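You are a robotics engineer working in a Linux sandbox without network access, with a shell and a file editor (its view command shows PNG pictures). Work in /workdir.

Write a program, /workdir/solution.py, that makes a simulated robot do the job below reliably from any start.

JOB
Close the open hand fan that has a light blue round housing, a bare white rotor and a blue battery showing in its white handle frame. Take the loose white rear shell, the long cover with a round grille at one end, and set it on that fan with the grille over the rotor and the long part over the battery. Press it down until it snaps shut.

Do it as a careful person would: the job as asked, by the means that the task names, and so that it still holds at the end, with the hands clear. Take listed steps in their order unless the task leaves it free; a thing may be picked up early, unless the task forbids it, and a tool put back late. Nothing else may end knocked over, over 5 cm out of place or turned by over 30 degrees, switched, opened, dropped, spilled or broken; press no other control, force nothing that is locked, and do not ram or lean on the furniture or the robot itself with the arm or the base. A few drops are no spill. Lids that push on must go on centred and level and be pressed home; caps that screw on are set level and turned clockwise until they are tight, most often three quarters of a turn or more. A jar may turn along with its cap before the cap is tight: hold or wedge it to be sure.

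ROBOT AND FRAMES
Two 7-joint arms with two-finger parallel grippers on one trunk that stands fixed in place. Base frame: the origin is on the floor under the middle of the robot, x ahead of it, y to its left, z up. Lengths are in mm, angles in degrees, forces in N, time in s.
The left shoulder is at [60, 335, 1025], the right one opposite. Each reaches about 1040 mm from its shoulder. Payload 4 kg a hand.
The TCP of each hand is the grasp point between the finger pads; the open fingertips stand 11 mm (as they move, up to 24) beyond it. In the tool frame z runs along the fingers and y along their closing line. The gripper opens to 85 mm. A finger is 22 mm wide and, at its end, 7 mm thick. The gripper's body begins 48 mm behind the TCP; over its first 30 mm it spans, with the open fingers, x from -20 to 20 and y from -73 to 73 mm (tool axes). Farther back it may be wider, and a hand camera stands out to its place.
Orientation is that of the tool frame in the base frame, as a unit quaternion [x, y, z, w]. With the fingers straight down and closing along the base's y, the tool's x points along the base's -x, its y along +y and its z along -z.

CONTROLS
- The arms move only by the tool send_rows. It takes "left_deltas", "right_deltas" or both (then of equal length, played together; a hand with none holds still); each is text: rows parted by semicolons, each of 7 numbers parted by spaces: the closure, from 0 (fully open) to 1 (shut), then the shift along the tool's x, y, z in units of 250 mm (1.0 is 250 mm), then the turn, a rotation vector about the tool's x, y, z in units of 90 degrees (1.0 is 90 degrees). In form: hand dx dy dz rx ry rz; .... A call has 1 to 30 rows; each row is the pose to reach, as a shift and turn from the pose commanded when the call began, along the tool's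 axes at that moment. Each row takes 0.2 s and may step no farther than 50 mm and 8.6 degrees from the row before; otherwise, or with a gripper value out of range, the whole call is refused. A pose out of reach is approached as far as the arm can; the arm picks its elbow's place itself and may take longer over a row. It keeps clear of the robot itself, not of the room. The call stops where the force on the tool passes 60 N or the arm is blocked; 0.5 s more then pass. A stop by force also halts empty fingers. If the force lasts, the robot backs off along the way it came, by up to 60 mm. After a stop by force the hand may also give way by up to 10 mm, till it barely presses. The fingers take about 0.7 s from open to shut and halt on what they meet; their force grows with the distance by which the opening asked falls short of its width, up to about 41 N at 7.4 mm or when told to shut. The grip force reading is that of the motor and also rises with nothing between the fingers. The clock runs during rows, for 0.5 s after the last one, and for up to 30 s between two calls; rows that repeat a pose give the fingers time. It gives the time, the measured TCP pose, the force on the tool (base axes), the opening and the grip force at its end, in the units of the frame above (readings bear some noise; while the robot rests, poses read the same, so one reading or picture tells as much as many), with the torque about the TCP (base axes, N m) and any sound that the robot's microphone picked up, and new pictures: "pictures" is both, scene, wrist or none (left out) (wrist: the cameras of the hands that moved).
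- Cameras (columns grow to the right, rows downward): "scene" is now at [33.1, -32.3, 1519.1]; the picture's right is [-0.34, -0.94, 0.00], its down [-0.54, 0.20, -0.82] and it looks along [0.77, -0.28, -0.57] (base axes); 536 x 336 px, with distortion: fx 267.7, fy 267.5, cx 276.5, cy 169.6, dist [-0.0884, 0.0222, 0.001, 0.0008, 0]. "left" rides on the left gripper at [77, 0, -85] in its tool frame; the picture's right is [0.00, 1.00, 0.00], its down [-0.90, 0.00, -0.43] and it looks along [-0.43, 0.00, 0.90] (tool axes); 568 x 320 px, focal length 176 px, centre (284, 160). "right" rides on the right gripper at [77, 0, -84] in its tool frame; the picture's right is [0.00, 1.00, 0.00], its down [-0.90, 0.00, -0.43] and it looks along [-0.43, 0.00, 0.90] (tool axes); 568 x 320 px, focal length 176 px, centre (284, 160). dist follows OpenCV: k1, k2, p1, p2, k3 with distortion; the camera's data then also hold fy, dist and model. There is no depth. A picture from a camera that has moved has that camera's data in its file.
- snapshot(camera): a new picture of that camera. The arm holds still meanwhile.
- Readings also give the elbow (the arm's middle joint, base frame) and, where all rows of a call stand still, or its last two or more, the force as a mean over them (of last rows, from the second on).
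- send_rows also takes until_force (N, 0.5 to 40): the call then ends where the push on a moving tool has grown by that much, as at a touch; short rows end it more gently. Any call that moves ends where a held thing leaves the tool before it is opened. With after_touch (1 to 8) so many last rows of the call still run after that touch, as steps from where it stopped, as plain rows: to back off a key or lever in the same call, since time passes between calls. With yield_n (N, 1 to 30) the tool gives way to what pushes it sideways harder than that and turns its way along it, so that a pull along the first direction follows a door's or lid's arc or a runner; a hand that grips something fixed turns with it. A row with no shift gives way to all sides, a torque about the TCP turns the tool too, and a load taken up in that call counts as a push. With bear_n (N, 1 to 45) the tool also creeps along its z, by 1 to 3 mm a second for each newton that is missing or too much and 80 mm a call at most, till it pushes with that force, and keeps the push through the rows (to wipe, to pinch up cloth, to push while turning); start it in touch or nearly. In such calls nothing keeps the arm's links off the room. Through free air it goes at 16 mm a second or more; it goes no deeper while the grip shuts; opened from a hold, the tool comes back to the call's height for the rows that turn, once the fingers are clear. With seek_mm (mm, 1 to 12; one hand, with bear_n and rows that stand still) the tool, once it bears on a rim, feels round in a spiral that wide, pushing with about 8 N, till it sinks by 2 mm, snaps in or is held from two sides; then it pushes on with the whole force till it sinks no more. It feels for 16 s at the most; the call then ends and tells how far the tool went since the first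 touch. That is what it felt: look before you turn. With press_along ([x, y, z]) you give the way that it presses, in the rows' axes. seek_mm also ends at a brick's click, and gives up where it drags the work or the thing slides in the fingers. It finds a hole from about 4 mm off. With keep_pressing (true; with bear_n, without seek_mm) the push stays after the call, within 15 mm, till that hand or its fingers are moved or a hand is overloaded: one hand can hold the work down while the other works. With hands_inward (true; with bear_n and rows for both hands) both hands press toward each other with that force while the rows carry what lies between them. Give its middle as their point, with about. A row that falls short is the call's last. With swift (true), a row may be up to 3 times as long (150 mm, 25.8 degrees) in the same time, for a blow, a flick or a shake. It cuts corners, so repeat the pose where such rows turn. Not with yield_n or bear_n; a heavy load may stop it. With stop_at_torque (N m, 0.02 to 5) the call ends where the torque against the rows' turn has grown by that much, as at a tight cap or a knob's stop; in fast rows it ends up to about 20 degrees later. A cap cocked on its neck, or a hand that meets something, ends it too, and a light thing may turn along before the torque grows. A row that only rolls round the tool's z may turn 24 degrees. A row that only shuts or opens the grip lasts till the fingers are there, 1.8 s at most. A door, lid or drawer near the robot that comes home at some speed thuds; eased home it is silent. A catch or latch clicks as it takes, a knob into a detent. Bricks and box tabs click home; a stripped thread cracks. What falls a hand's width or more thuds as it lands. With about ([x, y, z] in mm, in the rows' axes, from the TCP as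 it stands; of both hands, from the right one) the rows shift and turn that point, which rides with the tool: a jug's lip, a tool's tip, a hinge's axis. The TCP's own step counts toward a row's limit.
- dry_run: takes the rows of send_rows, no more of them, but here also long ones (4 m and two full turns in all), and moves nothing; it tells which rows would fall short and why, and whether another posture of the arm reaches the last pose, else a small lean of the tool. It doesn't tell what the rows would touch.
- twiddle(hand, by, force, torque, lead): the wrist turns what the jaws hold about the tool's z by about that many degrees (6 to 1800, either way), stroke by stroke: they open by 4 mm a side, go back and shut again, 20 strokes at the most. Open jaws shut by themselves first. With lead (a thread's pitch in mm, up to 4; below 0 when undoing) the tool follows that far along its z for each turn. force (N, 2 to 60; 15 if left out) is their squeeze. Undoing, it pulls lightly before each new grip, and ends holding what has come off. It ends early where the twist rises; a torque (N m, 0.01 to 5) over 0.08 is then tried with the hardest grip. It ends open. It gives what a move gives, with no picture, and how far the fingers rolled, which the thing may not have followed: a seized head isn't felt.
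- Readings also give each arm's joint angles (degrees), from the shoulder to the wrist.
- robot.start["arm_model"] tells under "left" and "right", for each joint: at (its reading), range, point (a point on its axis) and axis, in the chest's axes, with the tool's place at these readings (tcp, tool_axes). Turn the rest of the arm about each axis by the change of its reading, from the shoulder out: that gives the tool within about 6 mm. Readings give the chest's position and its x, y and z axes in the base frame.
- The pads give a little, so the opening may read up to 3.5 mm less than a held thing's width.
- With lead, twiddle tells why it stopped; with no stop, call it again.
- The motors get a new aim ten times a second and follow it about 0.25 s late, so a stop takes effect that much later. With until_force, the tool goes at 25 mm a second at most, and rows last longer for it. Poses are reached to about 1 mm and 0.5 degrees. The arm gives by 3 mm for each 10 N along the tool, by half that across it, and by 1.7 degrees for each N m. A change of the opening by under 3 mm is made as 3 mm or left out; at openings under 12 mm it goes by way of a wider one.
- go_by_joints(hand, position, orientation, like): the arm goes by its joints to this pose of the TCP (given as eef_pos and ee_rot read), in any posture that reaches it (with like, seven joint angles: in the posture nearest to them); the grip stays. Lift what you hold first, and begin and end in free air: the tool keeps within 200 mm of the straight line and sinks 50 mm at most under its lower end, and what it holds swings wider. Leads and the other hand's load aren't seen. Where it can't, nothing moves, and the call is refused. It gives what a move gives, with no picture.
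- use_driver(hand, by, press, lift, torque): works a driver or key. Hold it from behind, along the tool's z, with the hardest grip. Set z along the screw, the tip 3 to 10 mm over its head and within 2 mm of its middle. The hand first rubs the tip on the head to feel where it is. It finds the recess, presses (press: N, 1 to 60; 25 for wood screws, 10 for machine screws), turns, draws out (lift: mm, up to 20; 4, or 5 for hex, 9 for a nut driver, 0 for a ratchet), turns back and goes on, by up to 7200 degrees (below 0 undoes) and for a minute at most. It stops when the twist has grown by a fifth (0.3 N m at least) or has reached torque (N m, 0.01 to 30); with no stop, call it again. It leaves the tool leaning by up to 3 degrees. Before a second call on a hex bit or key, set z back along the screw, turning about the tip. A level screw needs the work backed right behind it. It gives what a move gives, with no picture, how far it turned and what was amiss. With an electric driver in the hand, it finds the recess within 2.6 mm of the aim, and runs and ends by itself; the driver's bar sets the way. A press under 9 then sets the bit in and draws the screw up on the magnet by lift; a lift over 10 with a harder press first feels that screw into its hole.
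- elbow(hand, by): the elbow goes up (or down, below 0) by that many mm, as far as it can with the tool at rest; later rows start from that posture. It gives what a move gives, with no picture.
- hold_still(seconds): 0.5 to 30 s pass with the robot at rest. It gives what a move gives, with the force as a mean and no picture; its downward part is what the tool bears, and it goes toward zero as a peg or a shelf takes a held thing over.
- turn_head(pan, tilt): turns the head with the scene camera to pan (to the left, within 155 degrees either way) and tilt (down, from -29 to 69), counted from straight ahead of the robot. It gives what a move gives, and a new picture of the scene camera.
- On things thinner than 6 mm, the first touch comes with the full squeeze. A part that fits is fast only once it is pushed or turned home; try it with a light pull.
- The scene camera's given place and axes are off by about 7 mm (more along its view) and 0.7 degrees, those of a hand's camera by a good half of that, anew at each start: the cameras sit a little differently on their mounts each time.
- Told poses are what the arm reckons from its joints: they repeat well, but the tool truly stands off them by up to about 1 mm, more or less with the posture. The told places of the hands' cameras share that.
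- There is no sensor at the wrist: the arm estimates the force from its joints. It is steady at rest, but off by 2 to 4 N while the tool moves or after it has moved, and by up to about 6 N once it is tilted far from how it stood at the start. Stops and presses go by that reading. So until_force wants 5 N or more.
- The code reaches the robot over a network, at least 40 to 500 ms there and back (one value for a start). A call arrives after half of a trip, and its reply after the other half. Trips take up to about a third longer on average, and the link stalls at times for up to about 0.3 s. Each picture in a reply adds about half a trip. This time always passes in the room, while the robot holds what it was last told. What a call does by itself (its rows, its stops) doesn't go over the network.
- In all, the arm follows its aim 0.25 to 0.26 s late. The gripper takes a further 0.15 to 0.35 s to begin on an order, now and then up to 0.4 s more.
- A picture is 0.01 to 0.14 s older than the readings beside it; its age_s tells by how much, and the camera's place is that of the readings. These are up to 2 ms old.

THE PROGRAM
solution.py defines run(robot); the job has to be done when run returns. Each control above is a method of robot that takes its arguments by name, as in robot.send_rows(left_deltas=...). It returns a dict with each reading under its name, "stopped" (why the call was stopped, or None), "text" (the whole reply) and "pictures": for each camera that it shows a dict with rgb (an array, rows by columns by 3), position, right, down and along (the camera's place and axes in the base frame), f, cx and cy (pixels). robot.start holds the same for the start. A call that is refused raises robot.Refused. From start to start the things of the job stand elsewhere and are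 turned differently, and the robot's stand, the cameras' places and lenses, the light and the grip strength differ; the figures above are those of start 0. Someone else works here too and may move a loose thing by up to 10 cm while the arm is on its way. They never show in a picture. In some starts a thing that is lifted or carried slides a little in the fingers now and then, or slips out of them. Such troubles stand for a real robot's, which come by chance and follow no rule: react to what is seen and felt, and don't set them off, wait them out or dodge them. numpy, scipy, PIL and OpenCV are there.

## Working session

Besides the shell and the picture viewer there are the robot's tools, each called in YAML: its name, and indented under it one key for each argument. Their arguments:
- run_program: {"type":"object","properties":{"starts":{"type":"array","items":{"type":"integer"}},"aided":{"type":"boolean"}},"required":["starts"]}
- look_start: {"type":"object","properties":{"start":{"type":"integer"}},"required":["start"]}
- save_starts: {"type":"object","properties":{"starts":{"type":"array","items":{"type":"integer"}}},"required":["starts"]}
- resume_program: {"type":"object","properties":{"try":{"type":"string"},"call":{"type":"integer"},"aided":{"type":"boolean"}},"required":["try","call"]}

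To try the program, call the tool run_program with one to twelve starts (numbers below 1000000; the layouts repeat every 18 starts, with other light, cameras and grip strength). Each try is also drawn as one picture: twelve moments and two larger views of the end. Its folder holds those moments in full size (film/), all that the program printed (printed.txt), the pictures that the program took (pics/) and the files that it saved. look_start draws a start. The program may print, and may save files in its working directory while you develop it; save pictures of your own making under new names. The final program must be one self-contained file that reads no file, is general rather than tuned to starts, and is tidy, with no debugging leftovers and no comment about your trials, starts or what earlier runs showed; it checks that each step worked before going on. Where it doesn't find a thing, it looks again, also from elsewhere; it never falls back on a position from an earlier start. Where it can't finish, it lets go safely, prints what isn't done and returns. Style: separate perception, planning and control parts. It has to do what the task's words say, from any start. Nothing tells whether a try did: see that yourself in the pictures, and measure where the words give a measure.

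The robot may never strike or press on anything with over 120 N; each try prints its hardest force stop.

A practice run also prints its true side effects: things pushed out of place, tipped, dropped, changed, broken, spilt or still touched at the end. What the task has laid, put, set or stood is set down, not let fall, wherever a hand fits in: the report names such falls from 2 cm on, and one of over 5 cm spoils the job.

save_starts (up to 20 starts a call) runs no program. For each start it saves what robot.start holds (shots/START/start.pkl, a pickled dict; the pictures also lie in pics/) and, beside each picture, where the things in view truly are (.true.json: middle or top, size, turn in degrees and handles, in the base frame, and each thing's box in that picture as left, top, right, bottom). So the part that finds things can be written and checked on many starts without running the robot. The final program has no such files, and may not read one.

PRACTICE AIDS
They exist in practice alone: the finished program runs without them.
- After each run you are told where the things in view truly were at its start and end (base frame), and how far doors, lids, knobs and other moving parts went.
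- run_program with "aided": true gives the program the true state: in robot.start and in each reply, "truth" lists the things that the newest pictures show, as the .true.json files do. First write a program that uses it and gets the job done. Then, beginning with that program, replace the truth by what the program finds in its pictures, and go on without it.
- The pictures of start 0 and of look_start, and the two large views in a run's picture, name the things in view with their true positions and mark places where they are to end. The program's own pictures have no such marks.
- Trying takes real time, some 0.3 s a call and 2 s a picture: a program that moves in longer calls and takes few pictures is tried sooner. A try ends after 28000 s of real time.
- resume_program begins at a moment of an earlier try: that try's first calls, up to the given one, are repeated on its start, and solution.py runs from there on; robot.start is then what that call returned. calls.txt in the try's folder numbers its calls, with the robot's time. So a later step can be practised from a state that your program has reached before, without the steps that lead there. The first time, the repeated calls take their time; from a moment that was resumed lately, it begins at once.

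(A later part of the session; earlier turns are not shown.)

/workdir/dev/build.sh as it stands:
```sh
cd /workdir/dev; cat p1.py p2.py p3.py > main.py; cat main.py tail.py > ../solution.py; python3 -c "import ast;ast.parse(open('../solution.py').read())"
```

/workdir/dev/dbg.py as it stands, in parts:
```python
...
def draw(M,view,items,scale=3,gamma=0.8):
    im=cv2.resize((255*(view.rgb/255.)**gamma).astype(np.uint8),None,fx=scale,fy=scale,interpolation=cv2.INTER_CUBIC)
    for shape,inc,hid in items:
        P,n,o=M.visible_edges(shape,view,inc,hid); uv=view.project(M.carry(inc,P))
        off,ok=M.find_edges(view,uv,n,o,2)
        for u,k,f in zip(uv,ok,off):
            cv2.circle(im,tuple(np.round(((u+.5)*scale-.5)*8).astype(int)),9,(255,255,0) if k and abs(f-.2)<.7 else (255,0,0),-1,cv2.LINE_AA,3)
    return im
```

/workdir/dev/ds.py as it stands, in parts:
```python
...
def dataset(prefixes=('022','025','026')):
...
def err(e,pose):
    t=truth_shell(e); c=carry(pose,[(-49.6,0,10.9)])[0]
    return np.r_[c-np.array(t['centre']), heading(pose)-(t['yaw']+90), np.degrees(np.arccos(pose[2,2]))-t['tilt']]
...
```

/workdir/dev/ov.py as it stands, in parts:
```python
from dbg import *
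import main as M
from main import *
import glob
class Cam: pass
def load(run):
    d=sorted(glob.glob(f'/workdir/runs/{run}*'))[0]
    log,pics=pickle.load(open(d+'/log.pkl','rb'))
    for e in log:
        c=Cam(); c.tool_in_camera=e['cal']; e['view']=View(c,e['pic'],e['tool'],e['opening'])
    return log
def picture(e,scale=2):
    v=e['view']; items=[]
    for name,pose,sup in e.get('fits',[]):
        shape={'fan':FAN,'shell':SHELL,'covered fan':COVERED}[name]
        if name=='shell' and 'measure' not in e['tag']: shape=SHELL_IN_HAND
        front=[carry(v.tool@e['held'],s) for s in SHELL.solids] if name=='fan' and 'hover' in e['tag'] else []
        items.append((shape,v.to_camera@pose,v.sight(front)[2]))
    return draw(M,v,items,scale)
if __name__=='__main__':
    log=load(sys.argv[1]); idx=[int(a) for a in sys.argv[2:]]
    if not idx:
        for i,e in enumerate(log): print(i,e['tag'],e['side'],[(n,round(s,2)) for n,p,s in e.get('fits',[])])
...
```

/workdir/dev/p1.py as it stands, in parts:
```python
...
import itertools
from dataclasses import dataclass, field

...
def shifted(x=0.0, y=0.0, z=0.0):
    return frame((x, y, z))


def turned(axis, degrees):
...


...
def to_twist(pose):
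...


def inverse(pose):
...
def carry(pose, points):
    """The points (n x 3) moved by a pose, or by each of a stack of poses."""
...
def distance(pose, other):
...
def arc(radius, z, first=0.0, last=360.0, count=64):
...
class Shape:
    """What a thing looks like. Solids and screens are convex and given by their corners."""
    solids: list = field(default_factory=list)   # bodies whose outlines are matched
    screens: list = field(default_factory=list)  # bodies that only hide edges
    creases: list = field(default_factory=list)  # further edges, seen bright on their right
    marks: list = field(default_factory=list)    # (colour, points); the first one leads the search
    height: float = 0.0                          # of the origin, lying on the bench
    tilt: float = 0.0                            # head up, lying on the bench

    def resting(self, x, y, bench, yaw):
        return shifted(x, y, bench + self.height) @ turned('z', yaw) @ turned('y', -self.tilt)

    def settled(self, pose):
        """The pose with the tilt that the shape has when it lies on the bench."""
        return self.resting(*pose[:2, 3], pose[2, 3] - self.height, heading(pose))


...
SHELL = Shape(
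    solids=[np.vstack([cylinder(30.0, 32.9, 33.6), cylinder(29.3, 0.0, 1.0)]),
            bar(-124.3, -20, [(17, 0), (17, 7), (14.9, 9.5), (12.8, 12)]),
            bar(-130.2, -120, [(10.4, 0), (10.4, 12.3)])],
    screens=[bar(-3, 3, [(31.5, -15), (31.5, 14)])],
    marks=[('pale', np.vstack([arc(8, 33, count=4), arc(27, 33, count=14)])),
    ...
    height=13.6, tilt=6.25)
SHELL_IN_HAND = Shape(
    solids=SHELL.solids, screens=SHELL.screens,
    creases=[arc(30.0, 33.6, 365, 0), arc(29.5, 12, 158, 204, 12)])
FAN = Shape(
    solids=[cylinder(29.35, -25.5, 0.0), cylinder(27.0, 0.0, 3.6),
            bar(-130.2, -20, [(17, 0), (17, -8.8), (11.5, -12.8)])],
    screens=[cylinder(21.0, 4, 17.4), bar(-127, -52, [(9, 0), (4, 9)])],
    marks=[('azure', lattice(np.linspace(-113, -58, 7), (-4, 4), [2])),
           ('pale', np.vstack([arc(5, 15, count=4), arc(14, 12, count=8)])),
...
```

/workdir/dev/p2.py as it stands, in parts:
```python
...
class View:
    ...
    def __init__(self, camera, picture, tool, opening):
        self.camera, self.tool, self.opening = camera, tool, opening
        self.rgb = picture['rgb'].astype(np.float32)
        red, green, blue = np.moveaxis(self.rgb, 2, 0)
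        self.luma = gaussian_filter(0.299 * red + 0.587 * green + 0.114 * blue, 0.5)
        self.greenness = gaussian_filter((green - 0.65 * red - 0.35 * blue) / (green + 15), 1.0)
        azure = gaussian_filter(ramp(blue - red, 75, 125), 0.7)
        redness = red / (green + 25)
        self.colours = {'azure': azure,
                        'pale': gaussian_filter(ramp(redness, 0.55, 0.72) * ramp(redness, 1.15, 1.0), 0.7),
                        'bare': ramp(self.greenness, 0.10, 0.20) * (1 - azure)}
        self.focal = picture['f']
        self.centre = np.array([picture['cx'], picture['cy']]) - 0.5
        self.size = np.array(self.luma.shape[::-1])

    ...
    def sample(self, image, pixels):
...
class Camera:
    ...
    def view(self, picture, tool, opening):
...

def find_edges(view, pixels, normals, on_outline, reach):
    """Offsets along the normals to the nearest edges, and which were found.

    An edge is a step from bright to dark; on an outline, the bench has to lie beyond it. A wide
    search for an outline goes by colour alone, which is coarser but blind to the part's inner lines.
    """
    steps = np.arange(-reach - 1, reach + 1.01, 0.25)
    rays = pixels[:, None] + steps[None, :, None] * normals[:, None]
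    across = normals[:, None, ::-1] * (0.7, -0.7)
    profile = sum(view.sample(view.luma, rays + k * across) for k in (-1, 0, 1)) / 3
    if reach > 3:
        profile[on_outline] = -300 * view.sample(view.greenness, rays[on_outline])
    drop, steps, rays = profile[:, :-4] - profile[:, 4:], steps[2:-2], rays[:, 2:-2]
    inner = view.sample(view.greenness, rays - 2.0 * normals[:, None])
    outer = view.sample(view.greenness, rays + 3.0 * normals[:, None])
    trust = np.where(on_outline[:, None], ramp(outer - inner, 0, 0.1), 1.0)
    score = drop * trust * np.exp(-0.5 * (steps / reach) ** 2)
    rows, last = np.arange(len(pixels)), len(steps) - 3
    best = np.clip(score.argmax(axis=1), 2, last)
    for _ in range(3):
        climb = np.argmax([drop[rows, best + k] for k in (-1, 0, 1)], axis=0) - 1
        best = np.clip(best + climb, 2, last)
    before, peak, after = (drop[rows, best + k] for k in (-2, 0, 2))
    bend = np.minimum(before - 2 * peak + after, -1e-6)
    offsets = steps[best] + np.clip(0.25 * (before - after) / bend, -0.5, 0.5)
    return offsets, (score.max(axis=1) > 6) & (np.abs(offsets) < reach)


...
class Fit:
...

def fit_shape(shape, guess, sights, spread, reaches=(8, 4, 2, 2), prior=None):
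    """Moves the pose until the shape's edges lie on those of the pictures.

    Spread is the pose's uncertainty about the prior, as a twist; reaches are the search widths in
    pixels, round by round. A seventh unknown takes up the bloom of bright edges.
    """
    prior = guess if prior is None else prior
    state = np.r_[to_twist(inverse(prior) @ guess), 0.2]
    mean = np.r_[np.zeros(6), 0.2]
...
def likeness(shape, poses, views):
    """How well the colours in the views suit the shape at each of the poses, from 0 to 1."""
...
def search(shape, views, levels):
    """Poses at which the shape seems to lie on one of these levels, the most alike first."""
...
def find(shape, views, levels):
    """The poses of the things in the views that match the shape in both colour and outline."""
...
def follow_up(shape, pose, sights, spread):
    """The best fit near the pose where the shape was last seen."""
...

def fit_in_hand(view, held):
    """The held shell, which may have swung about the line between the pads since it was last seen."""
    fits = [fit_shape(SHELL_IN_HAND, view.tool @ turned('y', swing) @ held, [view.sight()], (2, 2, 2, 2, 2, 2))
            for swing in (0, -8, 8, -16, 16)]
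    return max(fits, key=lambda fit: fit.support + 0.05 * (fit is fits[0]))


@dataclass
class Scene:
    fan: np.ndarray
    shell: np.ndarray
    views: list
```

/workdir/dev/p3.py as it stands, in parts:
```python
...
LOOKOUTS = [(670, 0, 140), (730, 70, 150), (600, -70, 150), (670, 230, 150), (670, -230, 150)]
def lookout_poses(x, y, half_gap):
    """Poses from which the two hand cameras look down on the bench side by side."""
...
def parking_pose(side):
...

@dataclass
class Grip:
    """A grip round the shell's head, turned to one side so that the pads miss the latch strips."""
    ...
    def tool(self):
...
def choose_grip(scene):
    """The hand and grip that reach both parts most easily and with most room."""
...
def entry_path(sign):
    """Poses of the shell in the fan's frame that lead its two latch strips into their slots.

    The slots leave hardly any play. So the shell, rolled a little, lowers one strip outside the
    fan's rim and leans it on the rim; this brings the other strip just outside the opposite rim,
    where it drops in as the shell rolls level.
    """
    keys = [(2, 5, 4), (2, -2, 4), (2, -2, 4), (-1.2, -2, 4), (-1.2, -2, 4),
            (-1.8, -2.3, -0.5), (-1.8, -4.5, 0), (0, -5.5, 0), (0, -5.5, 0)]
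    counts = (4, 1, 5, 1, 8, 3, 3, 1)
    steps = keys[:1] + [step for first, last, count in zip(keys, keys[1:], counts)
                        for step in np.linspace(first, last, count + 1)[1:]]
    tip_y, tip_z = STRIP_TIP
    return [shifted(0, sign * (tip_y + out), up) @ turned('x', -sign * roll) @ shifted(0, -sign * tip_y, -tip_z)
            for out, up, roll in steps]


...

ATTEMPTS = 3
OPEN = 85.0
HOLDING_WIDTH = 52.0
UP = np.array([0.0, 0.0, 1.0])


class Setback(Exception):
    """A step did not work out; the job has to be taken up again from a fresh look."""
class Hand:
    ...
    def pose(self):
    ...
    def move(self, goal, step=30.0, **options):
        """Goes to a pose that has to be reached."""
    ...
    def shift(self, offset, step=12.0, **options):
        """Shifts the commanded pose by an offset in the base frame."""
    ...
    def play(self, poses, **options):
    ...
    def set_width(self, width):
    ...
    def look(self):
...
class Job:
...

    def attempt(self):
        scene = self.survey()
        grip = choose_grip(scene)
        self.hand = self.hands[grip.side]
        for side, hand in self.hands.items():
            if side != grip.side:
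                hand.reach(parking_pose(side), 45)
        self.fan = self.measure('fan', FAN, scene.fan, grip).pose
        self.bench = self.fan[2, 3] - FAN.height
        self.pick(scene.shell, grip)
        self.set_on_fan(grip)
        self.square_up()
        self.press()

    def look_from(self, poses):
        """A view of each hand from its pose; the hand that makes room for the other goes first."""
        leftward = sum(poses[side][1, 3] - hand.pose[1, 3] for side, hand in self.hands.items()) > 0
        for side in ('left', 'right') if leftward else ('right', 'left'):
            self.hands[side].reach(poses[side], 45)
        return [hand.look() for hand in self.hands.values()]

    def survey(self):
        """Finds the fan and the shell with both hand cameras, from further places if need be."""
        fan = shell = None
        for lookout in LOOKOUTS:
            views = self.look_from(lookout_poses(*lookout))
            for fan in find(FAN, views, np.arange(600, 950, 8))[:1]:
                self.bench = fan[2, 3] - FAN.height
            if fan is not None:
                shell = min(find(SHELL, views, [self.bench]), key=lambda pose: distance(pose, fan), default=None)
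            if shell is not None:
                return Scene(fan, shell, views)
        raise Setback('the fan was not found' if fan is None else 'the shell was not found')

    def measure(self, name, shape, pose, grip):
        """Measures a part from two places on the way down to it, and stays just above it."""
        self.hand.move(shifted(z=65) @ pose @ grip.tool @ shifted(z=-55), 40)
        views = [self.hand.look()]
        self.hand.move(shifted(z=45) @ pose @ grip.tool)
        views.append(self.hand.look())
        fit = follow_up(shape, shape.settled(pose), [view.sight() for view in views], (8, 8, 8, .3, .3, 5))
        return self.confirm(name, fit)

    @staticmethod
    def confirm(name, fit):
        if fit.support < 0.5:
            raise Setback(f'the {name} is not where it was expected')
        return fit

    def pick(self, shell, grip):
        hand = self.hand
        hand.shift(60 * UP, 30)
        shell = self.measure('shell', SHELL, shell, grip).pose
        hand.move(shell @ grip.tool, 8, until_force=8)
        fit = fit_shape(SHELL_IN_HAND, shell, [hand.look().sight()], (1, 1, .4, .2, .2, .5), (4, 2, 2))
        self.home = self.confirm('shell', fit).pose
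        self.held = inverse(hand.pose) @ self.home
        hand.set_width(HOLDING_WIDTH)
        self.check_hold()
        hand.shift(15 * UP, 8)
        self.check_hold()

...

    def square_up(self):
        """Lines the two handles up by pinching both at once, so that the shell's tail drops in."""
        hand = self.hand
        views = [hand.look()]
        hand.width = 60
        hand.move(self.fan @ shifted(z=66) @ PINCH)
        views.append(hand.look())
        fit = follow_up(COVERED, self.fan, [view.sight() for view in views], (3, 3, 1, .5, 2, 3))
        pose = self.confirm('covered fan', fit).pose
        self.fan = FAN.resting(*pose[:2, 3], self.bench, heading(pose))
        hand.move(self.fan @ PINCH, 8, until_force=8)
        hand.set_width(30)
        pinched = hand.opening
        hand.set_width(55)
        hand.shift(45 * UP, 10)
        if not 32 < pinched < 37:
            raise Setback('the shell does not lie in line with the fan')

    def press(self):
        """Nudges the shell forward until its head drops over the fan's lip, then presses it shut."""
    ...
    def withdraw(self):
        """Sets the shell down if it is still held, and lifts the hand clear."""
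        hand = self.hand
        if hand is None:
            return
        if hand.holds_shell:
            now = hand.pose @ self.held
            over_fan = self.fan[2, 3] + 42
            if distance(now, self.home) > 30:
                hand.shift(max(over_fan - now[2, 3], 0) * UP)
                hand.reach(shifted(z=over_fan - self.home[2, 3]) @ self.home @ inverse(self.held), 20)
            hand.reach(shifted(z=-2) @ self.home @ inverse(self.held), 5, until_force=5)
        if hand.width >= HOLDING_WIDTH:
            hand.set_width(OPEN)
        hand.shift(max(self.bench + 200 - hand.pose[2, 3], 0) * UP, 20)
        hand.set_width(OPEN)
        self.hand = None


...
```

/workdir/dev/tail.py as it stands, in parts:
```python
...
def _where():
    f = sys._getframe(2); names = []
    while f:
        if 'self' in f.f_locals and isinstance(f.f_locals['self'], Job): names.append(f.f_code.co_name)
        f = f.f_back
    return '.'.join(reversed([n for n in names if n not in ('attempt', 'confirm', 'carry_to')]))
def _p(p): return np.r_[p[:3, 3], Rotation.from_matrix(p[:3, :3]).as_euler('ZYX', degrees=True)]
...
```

View /workdir/dev/a.png

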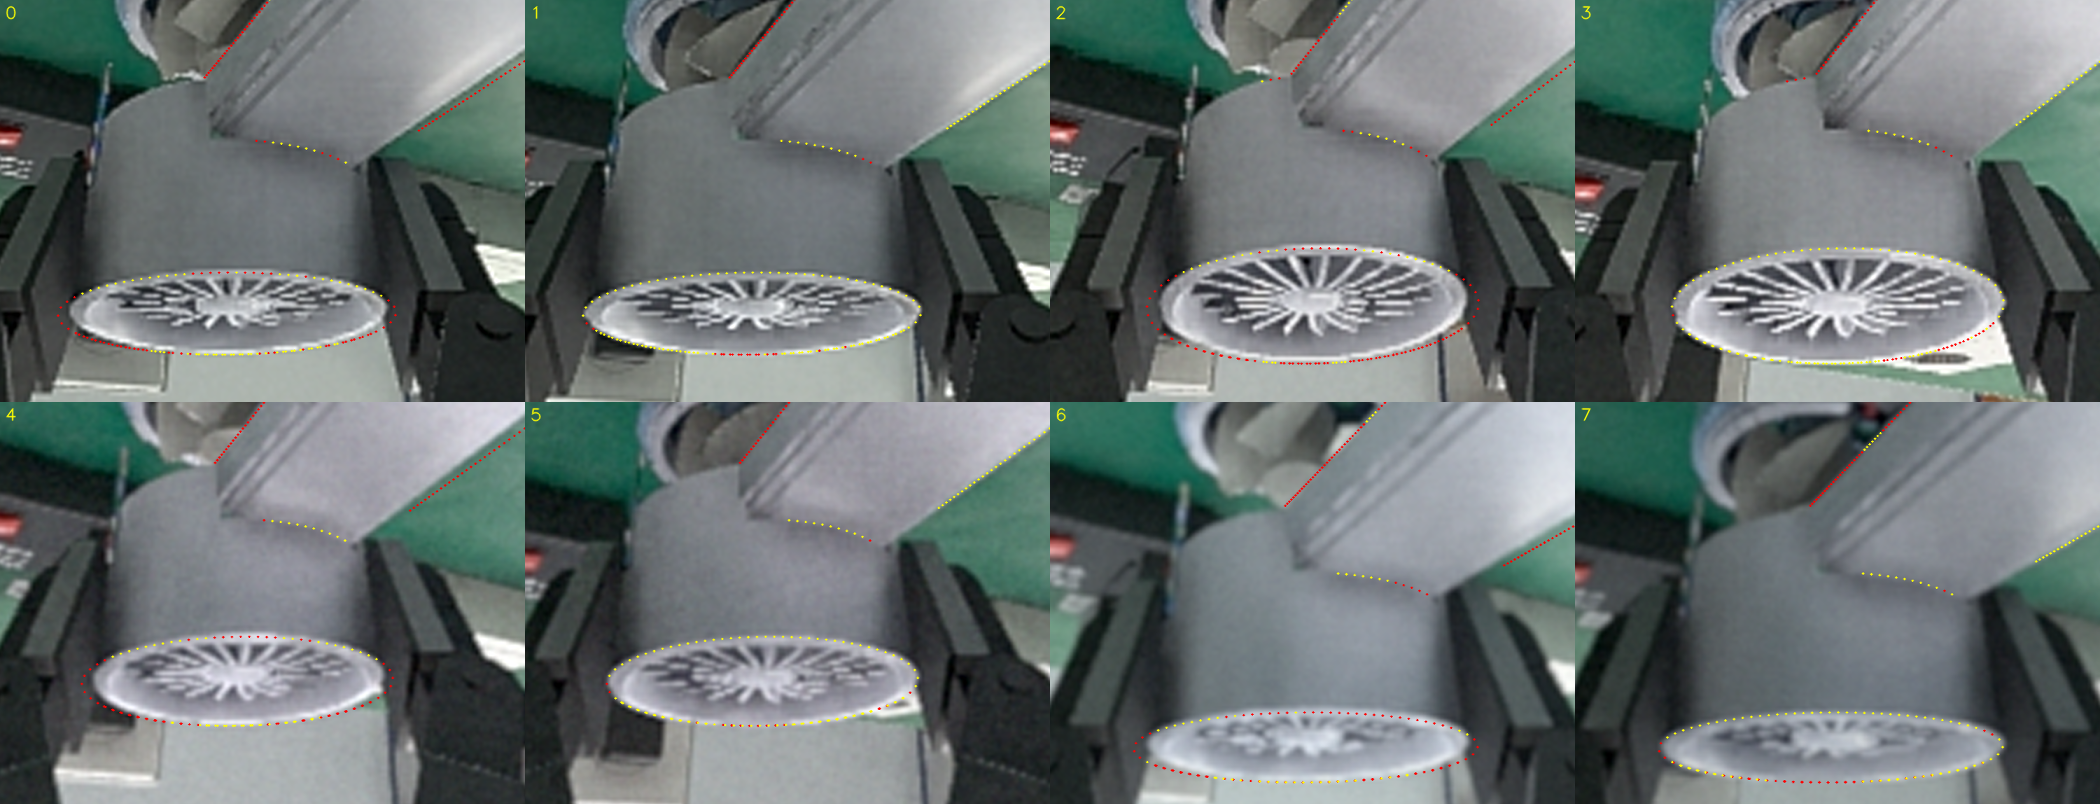

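```bash
cd /workdir/dev; python3 - <<'EOF'
import re
p=open('p2.py').read()
p=p.replace("""        redness = red / (green + 25)
""","""        redness = red / (green + 25)
        self.grounds = {'bench': self.greenness, 'any': gaussian_filter(np.maximum(0.5 - 0.5 * redness, 0), 1.0)}
""")
p=p.replace("def find_edges(view, pixels, normals, on_outline, reach):","def find_edges(view, pixels, normals, on_outline, reach, ground='bench'):")
p=p.replace("view.sample(view.greenness, rays","view.sample(view.grounds[ground], rays")
p=p.replace("def fit_shape(shape, guess, sights, spread, reaches=(8, 4, 2, 2), prior=None):","def fit_shape(shape, guess, sights, spread, reaches=(8, 4, 2, 2), prior=None):")
p=p.replace("find_edges(view, pixels, normals, on_outline, reach)\n","find_edges(view, pixels, normals, on_outline, reach, shape.ground)\n")
open('p2.py','w').write(p)
p=open('p1.py').read()
p=p.replace("    height: float = 0.0 ","    ground: str = 'bench'\n    height: float = 0.0 ")
open('p1.py','w').write(p)
EOF
sh build.sh; cat > ds3.py <<'EOF'
from ds import *
import dataclasses,time
D=dataset()
def moved(shape,pose,**kw):
    return Shape(solids=[carry(pose,s) for s in shape.solids],screens=[carry(pose,s) for s in shape.screens],creases=[carry(pose,s) for s in shape.creases],**kw)
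def fih(view,held,ground,spread,starts,reaches=(8,4,2,2)):
    v,tc,hid=view.sight()
    pads=view.tool@shifted(z=10)
    s=min(view.opening/59.5,1)
    sight=(v,tc@pads@np.diag([1,s,1,1]),hid)
    local=shifted(z=-10)@held
    shape=moved(SHELL_IN_HAND,local,ground=ground)
    fits=[fit_shape(shape,st,[sight],spread,reaches) for st in starts]
    b=max(fits,key=lambda f:f.support)
    return Fit(pads@b.pose@local,b.support),[round(float(f.support),2) for f in fits]
if __name__=='__main__':
  print(carry(D[0]['held0'],[(0,0,18)]))
  for ground in ('bench','any'):
    for e in D:
        t=time.time()
        f,ss=fih(e['view'],e['held0'],ground,(1.5,.7,1.5,.7,4,.7),[turned('y',a) for a in (0,-5,5,-10,10,-15)])
        h=inverse(e['tool'])@f.pose; pivot=carry(h,[(0,0,18)])[0]
        print(e['name'],e['side'][0],e['opening'],err(e,f.pose),'d',pivot-carry(e['held0'],[(0,0,18)])[0],to_twist(h@inverse(e['held0']))[3:],ss,round(time.time()-t,2))
EOF
python3 ds3.py
```

```text
[[-5.2 -0.3 12.3]]
022_start2:7 r 57.2 [-0.  -0.9  0.3 -0.6  0.8] d [-0.2  0.   0.9] [-0.7 -3.2 -1.5] [0.76, 0.76, 0.13, 0.76, 0.12, 0.76] 0.13
022_start2:8 r 59.2 [-0.2 -0.5  1.  -0.1  0.5] d [-0.1  0.   0.4] [-0.9 -3.2 -1.6] [0.52, 0.78, 0.14, 0.78, 0.15, 0.78] 0.14
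022_start3:7 l 57.1 [ 0.3 -0.5  1.9 -0.1 -0.3] d [ 0.4  0.1 -0.3] [-0.6  0.2 -0.2] [0.68, 0.68, 0.58, 0.42, 0.15, 0.6] 0.15
022_start3:8 l 59.1 [ 0.8 -0.3  1.3  0.7 -0.5] d [ 0.2  0.2 -0.6] [-0.7  0.  -0.3] [0.84, 0.84, 0.83, 0.4, 0.24, 0.46] 0.14
025_start2:7 r 56.0 [ 0.4 -0.3  0.3 -0.8  0.9] d [0.3 0.1 0.8] [0.2 0.  0.3] [0.69, 0.7, 0.69, 0.7, 0.14, 0.69] 0.14
025_start2:8 r 59.2 [ 1.1 -0.9  0.4 -0.6 -0.1] d [0.2 0.1 0.3] [-0.   0.1  0.1] [0.73, 0.74, 0.73, 0.73, 0.22, 0.73] 0.13
025_start3:7 r 56.1 [-0.1  0.1  1.2 -0.2  0.7] d [ 0.6 -0.4  0.9] [0.4 0.1 0.3] [0.74, 0.74, 0.74, 0.74, 0.2, 0.06] 0.13
025_start3:8 r 59.1 [-0.   0.6  2.1 -0.6  0.1] d [ 0.6 -0.5  0.4] [0.3 0.2 0.2] [0.73, 0.73, 0.55, 0.72, 0.35, 0.72] 0.13
026_start4:7 r 56.3 [ 1.   0.2  0.9 -0.4  0.5] d [ 0.3 -0.6  0.9] [0.6 0.1 0.7] [0.77, 0.77, 0.78, 0.77, 0.18, 0.19] 0.13
026_start4:8 r 59.2 [ 0.6 -0.2  1.4 -0.5  0.4] d [ 0.2 -0.6  0.5] [0.5 0.1 0.5] [0.73, 0.74, 0.55, 0.72, 0.26, 0.72] 0.13
026_start5:7 r 55.6 [ 1.4 -0.9  1.7 -0.9  0.3] d [-0.3  0.3  1.4] [ 0.3 -4.8  0.3] [0.82, 0.82, 0.18, 0.82, 0.14, 0.82] 0.15
026_start5:8 r 59.2 [ 0.2 -0.3  0.4 -0.1  0.4] d [-0.4  0.3  0.8] [-0.  -4.8  0. ] [0.64, 0.76, 0.49, 0.75, 0.14, 0.75] 0.15
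026_start6:7 r 55.5 [ 0.6 -0.4  0.3  0.   0.6] d [-0.1  0.4  1. ] [0.1 0.  0.2] [0.8, 0.8, 0.8, 0.79, 0.79, 0.68] 0.14
026_start6:8 r 59.2 [ 0.9 -0.   0.8 -0.2  0.6] d [-0.2  0.4  0.5] [ 0.  0. -0.] [0.77, 0.75, 0.55, 0.76, 0.48, 0.76] 0.14
026_start7:7 l 55.0 [-0.3 -0.2  2.1  1.2 -0.1] d [ 0.1 -0.3  1.5] [-0.4 -4.8 -0.9] [0.6, 0.73, 0.51, 0.42, 0.22, 0.75] 0.13
026_start7:8 l 59.5 [ 0.2 -0.4  2.2 -0.4 -0. ] d [-0.2 -0.4  1. ] [ 0.3 -5.1 -0.1] [0.59, 0.59, 0.58, 0.61, 0.1, 0.7] 0.14
026_start8:7 r 58.9 [ 0.6  0.4  1.3 -0.1  0.1] d [0.1 0.3 0.1] [ 0.1 -3.8  0.2] [0.79, 0.79, 0.21, 0.79, 0.13, 0.39] 0.16
026_start8:8 r 59.7 [ 0.8  0.1  0.8 -0.3  0.7] d [ 0.1  0.3 -0.1] [ 0.  -3.9  0.1] [0.54, 0.75, 0.5, 0.75, 0.14, 0.74] 0.14
026_start9:7 r 56.2 [ 0.8 -0.7  1.1 -0.9  0.8] d [0.4 0.3 0.6] [ 0.5 -0.1  0.4] [0.6, 0.61, 0.61, 0.61, 0.11, 0.61] 0.13
026_start9:8 r 58.7 [ 0.1  0.3  1.7 -0.5  0.4] d [ 0.6  0.5 -0.2] [-0.   0.2  0.2] [0.6, 0.61, 0.6, 0.6, 0.19, 0.6] 0.14
022_start2:7 r 57.2 [-0.  -0.8  0.3 -0.6  0.8] d [-0.2  0.1  0.9] [-0.8 -3.2 -1.5] [0.84, 0.84, 0.18, 0.84, 0.14, 0.84] 0.15
022_start2:8 r 59.2 [-0.1 -0.5  1.  -0.1  0.5] d [-0.1  0.   0.4] [-0.9 -3.2 -1.6] [0.86, 0.86, 0.42, 0.86, 0.21, 0.86] 0.15
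022_start3:7 l 57.1 [ 0.7 -0.9  1.8  0.2 -0.2] d [ 0.1  0.1 -0. ] [-0.8  0.  -0.4] [0.83, 0.83, 0.83, 0.38, 0.19, 0.38] 0.15
022_start3:8 l 59.1 [ 0.8 -0.3  1.3  0.7 -0.5] d [ 0.2  0.2 -0.6] [-0.7  0.  -0.3] [0.92, 0.92, 0.92, 0.42, 0.32, 0.92] 0.16
025_start2:7 r 56.0 [ 0.5 -0.3  0.3 -0.7  0.8] d [0.2 0.2 0.9] [0.1 0.1 0.2] [0.79, 0.79, 0.79, 0.43, 0.29, 0.22] 0.15
025_start2:8 r 59.2 [ 1.1 -0.9  0.4 -0.6 -0.1] d [0.2 0.1 0.3] [-0.   0.1  0.1] [0.88, 0.88, 0.88, 0.33, 0.38, 0.88] 0.15
025_start3:7 r 56.1 [-0.1  0.2  1.1 -0.2  0.7] d [ 0.6 -0.4  0.9] [0.4 0.1 0.3] [0.85, 0.85, 0.85, 0.85, 0.29, 0.17] 0.15
025_start3:8 r 59.1 [-0.   0.6  2.1 -0.6  0.1] d [ 0.6 -0.5  0.4] [0.4 0.2 0.2] [0.84, 0.84, 0.84, 0.84, 0.46, 0.83] 0.16
026_start4:7 r 56.3 [ 1.   0.2  0.9 -0.4  0.4] d [ 0.3 -0.5  1. ] [0.7 0.2 0.7] [0.85, 0.85, 0.84, 0.85, 0.39, 0.27] 0.15
026_start4:8 r 59.2 [ 0.7 -0.1  1.4 -0.5  0.3] d [ 0.2 -0.6  0.6] [0.6 0.2 0.5] [0.82, 0.82, 0.82, 0.82, 0.44, 0.6] 0.15
026_start5:7 r 55.6 [ 1.4 -0.9  1.7 -0.9  0.3] d [-0.3  0.3  1.4] [ 0.3 -4.8  0.3] [0.87, 0.87, 0.23, 0.87, 0.14, 0.87] 0.15
026_start5:8 r 59.2 [ 0.2 -0.3  0.4 -0.1  0.5] d [-0.4  0.2  0.8] [ 0.  -4.8  0. ] [0.85, 0.86, 0.44, 0.86, 0.12, 0.85] 0.15
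026_start6:7 r 55.5 [ 0.6 -0.4  0.2  0.   0.6] d [-0.1  0.4  1. ] [0.1 0.  0.2] [0.88, 0.88, 0.88, 0.88, 0.88, 0.88] 0.14
026_start6:8 r 59.2 [ 0.9 -0.   0.8 -0.2  0.6] d [-0.2  0.4  0.5] [ 0.1  0.  -0. ] [0.86, 0.84, 0.84, 0.84, 0.55, 0.84] 0.13
026_start7:7 l 55.0 [-0.3 -0.1  2.1  1.1 -0.2] d [ 0.1 -0.3  1.5] [-0.3 -4.8 -0.9] [0.65, 0.83, 0.5, 0.83, 0.22, 0.83] 0.14
026_start7:8 l 59.5 [ 1.2 -0.7  1.9 -0.4 -0.1] d [-1.  -0.2  1.7] [ 0.3 -5.  -0.1] [0.67, 0.84, 0.65, 0.83, 0.1, 0.83] 0.14
026_start8:7 r 58.9 [ 0.6  0.4  1.3 -0.1  0.1] d [0.1 0.3 0.1] [ 0.1 -3.8  0.1] [0.91, 0.91, 0.46, 0.91, 0.2, 0.9] 0.15
026_start8:8 r 59.7 [ 0.8  0.1  0.8 -0.3  0.7] d [ 0.1  0.3 -0. ] [ 0.  -3.9  0.1] [0.87, 0.87, 0.44, 0.87, 0.19, 0.87] 0.15
026_start9:7 r 56.2 [ 0.9 -0.8  1.1 -0.8  0.7] d [0.3 0.4 0.7] [ 0.4 -0.1  0.3] [0.75, 0.75, 0.75, 0.35, 0.23, 0.35] 0.14
026_start9:8 r 58.7 [ 0.1  0.3  1.7 -0.6  0.4] d [ 0.6  0.5 -0.2] [0.  0.2 0.2] [0.81, 0.81, 0.81, 0.8, 0.41, 0.79] 0.15
```

```bash
cd /workdir/dev; python3 - <<'EOF'
p=open('p1.py').read()
p=p.replace("""    ground: str = 'bench'
""","""    ground: str = 'bench'                        # what its outline is seen against
""")
p=p.replace("""    def resting(self, x, y, bench, yaw):""","""    def moved(self, pose):
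        return replace(self, **{name: [carry(pose, points) for points in getattr(self, name)]
                                for name in ('solids', 'screens', 'creases')})

    def resting(self, x, y, bench, yaw):""")
p=p.replace("from dataclasses import dataclass, field","from dataclasses import dataclass, field, replace")
p=p.replace("""SHELL_IN_HAND = Shape(
    solids=SHELL.solids, screens=SHELL.screens,
    creases=[arc(30.0, 33.6, 365, 0), arc(29.5, 12, 158, 204, 12)])
""","""SHELL_IN_HAND = replace(SHELL, ground='any', creases=[arc(30.0, 33.6, 365, 0), arc(29.5, 12, 158, 204, 12)])
""")
open('p1.py','w').write(p)
p=open('p2.py').read()
i=p.index('def fit_in_hand'); j=p.index('@dataclass\nclass Scene')
p=p[:i]+'''def fit_in_hand(view, held):
    """The held shell, which is narrowed by the grip and may have swung or slid between the pads."""
    pads = view.tool @ shifted(z=12)
    local = inverse(pads) @ view.tool @ held
    _, to_camera, hidden = view.sight()
    sights = [(view, to_camera @ pads @ np.diag([1, min(view.opening / 59.5, 1), 1, 1]), hidden)]
    shape, spread = SHELL_IN_HAND.moved(local), (1.5, .7, 1.5, .7, 4, .7)
    for slides in ((0,), (0, -5, 5, -10, 10)):
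        best = max((fit_shape(shape, shifted(x, 0, z) @ turned('y', swing), sights, spread)
                    for x in slides for z in slides for swing in (0, -5, 5, -10, -15, -21)),
                   key=lambda fit: fit.support)
        if best.support > 0.7:
            break
    return Fit(pads @ best.pose @ local, best.support)


'''+p[j:]
p=p.replace("""    shell: np.ndarray
    views: list""","""    shell: np.ndarray
    covered: bool  # whether the shell lies on the fan
    views: list""")
open('p2.py','w').write(p)
p=open('p3.py').read()
p=p.replace("""(-1.2, -2, 4), (-1.2, -2, 4),
            (-1.8, -2.3, -0.5), (-1.8, -4.5, 0), (0, -5.5, 0), (0, -5.5, 0)]""","""(-2, -2, 4), (-2, -2, 4),
            (-2.6, -2.3, -0.5), (-2.6, -4.5, 0), (-0.6, -5.5, 0), (-0.6, -5.5, 0)]""")
p=p.replace("ATTEMPTS = 3","ATTEMPTS = 8")
i=p.index('    def attempt(self):'); j=p.index('    def look_from')
p=p[:i]+'''    def attempt(self):
        scene = self.survey()
        if scene.covered:
            self.pick(scene.shell, self.take_up(scene), tilt_spread=2)
            self.withdraw()
            scene = self.survey()
        grip = self.take_up(scene)
        self.fan = self.measure('fan', FAN, scene.fan, grip).pose
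        self.bench = self.fan[2, 3] - FAN.height
        self.home = scene.shell
        self.pick(scene.shell, grip)
        self.set_on_fan(grip)
        self.square_up()
        self.press()

    def take_up(self, scene):
        """Chooses the hand and its grip, and parks the other hand."""
        grip = choose_grip(scene)
        self.hand = self.hands[grip.side]
        for side, hand in self.hands.items():
            if side != grip.side:
                hand.move(parking_pose(side), 45)
        return grip

'''+p[j:]
i=p.index('    def survey(self):'); j=p.index('    def square_up')
p=p[:i]+'''    def survey(self):
        """Finds the fan and the shell with both hand cameras, from further places if need be."""
        fan_seen = False
        for lookout in LOOKOUTS:
            views = self.look_from(lookout_poses(*lookout))
            for fan in find(FAN, views, np.arange(600, 950, 8))[:1]:
                self.fan, self.bench, fan_seen = fan, fan[2, 3] - FAN.height, True
            if self.fan is None:
                continue
            shells = find(SHELL, views, self.bench + np.arange(0, 33, 4))
            for shell in sorted(shells, key=lambda pose: distance(pose, self.fan))[:1]:
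                covered = shell[2, 3] > self.bench + SHELL.height + 8 and distance(shell, self.fan) < 60
                if covered or fan_seen:
                    return Scene(self.fan, shell, covered, views)
        raise Setback('the shell was not found' if fan_seen else 'the fan was not found')

    def measure(self, name, shape, pose, grip, tilt_spread=0.3):
        """Measures a part from two places on the way down to it, and stays just above it."""
        self.hand.move(shifted(z=65) @ pose @ grip.tool @ shifted(z=-55), 40)
        views = [self.hand.look()]
        self.hand.move(shifted(z=45) @ pose @ grip.tool)
        views.append(self.hand.look())
        spread = (8, 8, 8, tilt_spread, tilt_spread, 5)
        return self.confirm(name, follow_up(shape, shape.settled(pose), [view.sight() for view in views], spread))

    @staticmethod
    def confirm(name, fit):
        if fit.support < 0.5:
            raise Setback(f'the {name} is not where it was expected')
        return fit

    def pick(self, shell, grip, tilt_spread=0.3):
        hand = self.hand
        hand.shift(60 * UP, 30)
        shell = self.measure('shell', SHELL, shell, grip, tilt_spread).pose
        hand.move(shell @ grip.tool, 8, until_force=8)
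        fit = fit_shape(SHELL_IN_HAND, shell, [hand.look().sight()], (1, 1, .4, .2, .2, .5), (4, 2, 2))
        self.held = inverse(hand.pose) @ self.confirm('shell', fit).pose
        hand.set_width(HOLDING_WIDTH)
        self.check_hold()
        hand.shift((self.fan[2, 3] + CARRYING_HEIGHT - shell[2, 3]) * UP, 10)
        self.watch_shell()

    def check_hold(self):
        if not self.hand.holds_shell:
            raise Setback('the shell is not in the hand')

    def watch_shell(self):
        """Measures how the shell lies in the hand; gives the view."""
        self.check_hold()
        view = self.hand.look()
        self.held = inverse(view.tool) @ self.confirm('shell', fit_in_hand(view, self.held)).pose
        return view

    def carry_to(self, shell, step):
        self.hand.move(shell @ inverse(self.held), step)
        return self.watch_shell()

    def hover(self):
        """Holds the shell over the fan and measures both anew."""
        sights = []
        for height in (CARRYING_HEIGHT, 30):
            view = self.carry_to(self.fan @ shifted(z=height), 20)
            sights.append(view.sight(SHELL.moved(view.tool @ self.held).solids))
            self.fan = self.confirm('fan', follow_up(FAN, self.fan, sights, (3, 3, .2, .1, .1, 3))).pose

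    def set_on_fan(self, grip):
        hand = self.hand
        for _ in range(4):
            self.hover()
            path = [self.fan @ pose for pose in entry_path(grip.sign)]
            held = self.held
            self.carry_to(path[0], 6)
            self.held = held
            free_force = hand.lift_force
            hand.play([pose @ inverse(self.held) for pose in path[1:]])
            self.watch_shell()
            self.held = held
            gap = (inverse(path[-1]) @ hand.pose @ self.held)[2, 3]
            if gap + 0.5 * (hand.lift_force - free_force) < 1.8:
                hand.shift(self.fan[:3, :3] @ (-2.5, 0, -4.5), 1)
                hand.set_width(75)
                hand.shift(45 * UP, 10)
                return
            hand.shift(20 * self.fan[:3, 2], 5)
        raise Setback('the latch strips did not go into their slots')

'''+p[j:]
p=p.replace("over_fan = self.fan[2, 3] + 42","over_fan = self.fan[2, 3] + CARRYING_HEIGHT")
p=p.replace("HOLDING_WIDTH = 52.0\n","HOLDING_WIDTH = 52.0\nCARRYING_HEIGHT = 42.0  # of the shell over the fan\n")
open('p3.py','w').write(p)
p=open('tail.py').read()
p=p.replace("('attempt', 'confirm', 'carry_to')","('attempt', 'confirm', 'carry_to', 'watch_shell')")
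open('tail.py','w').write(p)
p=open('dbg.py').read()
p=p.replace("M.find_edges(view,uv,n,o,2)","M.find_edges(view,uv,n,o,2,shape.ground)")
open('dbg.py','w').write(p)
EOF
sh build.sh; cat > t7.py <<'EOF'
from ov import *
np.set_printoptions(precision=1, suppress=True, linewidth=200)
import time
def P(p): return np.r_[p[:3, 3], Rotation.from_matrix(p[:3, :3]).as_euler('ZYX', degrees=True)]
for run,ks in (('026_start7',(0,11,13,15,17,19)),('026_start4',(0,)),('026_start9',(0,)),('026_start8',(0,))):
  log=load(run)
  for k in ks:
    views=[log[k]['view'],log[k+1]['view']]; t=time.time()
    sights=[v.sight() for v in views]
    for pose in search(SHELL,views,760+np.arange(0,33,4)):
        f=fit_shape(SHELL,pose,sights,(5,5,5,1,1,4),(3,2,2))
        print(run,k,P(f.pose),round(f.support,2),round(likeness(SHELL,f.pose,views),2),round(time.time()-t,1))
EOF
python3 t7.py
```

```text
026_start7 0 [785.6 170.3 770.4  -0.1  -6.2   0.1] 0.91 0.89 13.0
026_start7 0 [ 688.8 -144.7  799.7   90.    -5.8    0.4] 0.25 0.77 13.0
026_start7 0 [ 697.  -249.1  757.2   93.7   -6.4   -0.2] 0.2 0.75 13.0
026_start7 0 [ 911.2  181.   807.6 -116.6   -6.4   -0.2] 0.13 0.72 13.0
026_start7 11 [840.1 -24.8 792.4   6.4  -5.3  -0.1] 0.66 0.86 11.6
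026_start7 11 [ 735.7  -22.5  759.2 -178.9   -6.3   -0.1] 0.22 0.73 11.6
026_start7 11 [ 683.6 -145.4  813.4   90.8   -6.2    0.2] 0.2 0.78 11.6
026_start7 11 [ 693.5 -250.   768.5   94.5   -6.6   -0.1] 0.2 0.74 11.6
026_start7 13 [838.5 -25.  789.5   6.5  -4.9  -0.4] 0.7 0.85 7.6
026_start7 13 [734.3 -23.3 757.5 174.5  -6.3  -0.2] 0.15 0.77 7.6
026_start7 13 [951.1 246.5 776.6  97.7  -6.6   0.6] 0.34 0.73 7.6
026_start7 13 [ 933.6  150.7  791.9 -100.4   -6.9   -0.8] 0.28 0.7 7.6
026_start7 15 [ 680.6 -372.2  759.9   94.9   -6.2    0.2] 0.26 0.79 11.8
026_start7 15 [840.9 -23.9 777.5   1.   -5.9   0.2] 0.45 0.77 11.8
026_start7 15 [ 722.2  -35.   775.5 -168.8   -5.8    0.2] 0.17 0.74 11.8
026_start7 15 [ 696.5 -110.5  775.6   93.7   -6.2    0. ] 0.16 0.74 11.8
026_start7 17 [841.5 -25.7 776.1   1.   -6.6  -0.1] 0.46 0.69 5.2
026_start7 17 [ 731.4  -29.9  767.7 -179.4   -6.6    0.1] 0.18 0.71 5.2
026_start7 17 [ 962.1  418.1  774.5 -116.8   -6.1    0.2] 0.2 0.73 5.2
026_start7 17 [972.6 484.7 774.7 116.3  -5.9  -0.1] 0.24 0.62 5.2
026_start7 19 [841.1 -23.  787.8   6.6  -4.8  -0.7] 0.7 0.81 12.0
026_start7 19 [ 685.3 -408.7  767.3   91.8   -7.4    0.1] 0.29 0.83 12.1
026_start7 19 [ 694.3 -282.9  776.6  -91.8   -6.     0.1] 0.24 0.76 12.1
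026_start7 19 [ 694.6 -131.6  777.6   91.    -6.4   -0.1] 0.21 0.78 12.1
026_start4 0 [782.9 120.2 772.4   0.   -5.9  -0.1] 0.9 0.92 9.8
026_start4 0 [ 668.7  112.1  763.9 -174.7   -5.8    0.3] 0.18 0.79 9.8
026_start4 0 [ 712.6 -223.7  784.8   91.5   -6.4   -0. ] 0.11 0.76 9.8
026_start4 0 [ 940.7  168.1  786.6 -115.2   -6.9   -0.3] 0.15 0.72 9.9
026_start9 0 [783.2 169.4 776.6   0.2  -6.    0.8] 0.93 0.92 11.1
026_start9 0 [ 666.5  159.4  767.5 -171.8   -5.8    0.3] 0.13 0.77 11.1
026_start9 0 [ 662.9 -177.9  762.4  177.1   -6.2   -0.4] 0.07 0.78 11.1
026_start9 0 [ 815.1 -179.2  770.9    1.8   -5.4    0.4] 0.32 0.73 11.1
026_start8 0 [782.5 119.8 776.4   0.   -6.2   0.3] 0.89 0.93 7.5
026_start8 0 [ 665.9  109.   770.5 -173.5   -6.1    0.1] 0.14 0.75 7.6
026_start8 0 [ 692.8 -194.5  788.4   89.6   -5.9   -0. ] 0.15 0.75 7.6
026_start8 0 [ 968.6  189.5  773.2 -113.    -6.4   -0.1] 0.19 0.74 7.6
```

```bash
cd /workdir/dev; sed -i 's/self.bench + np.arange(0, 33, 4))/self.bench + np.array([0, 10, 20]))/' p3.py; sh build.sh
```

```text
(no output)
```

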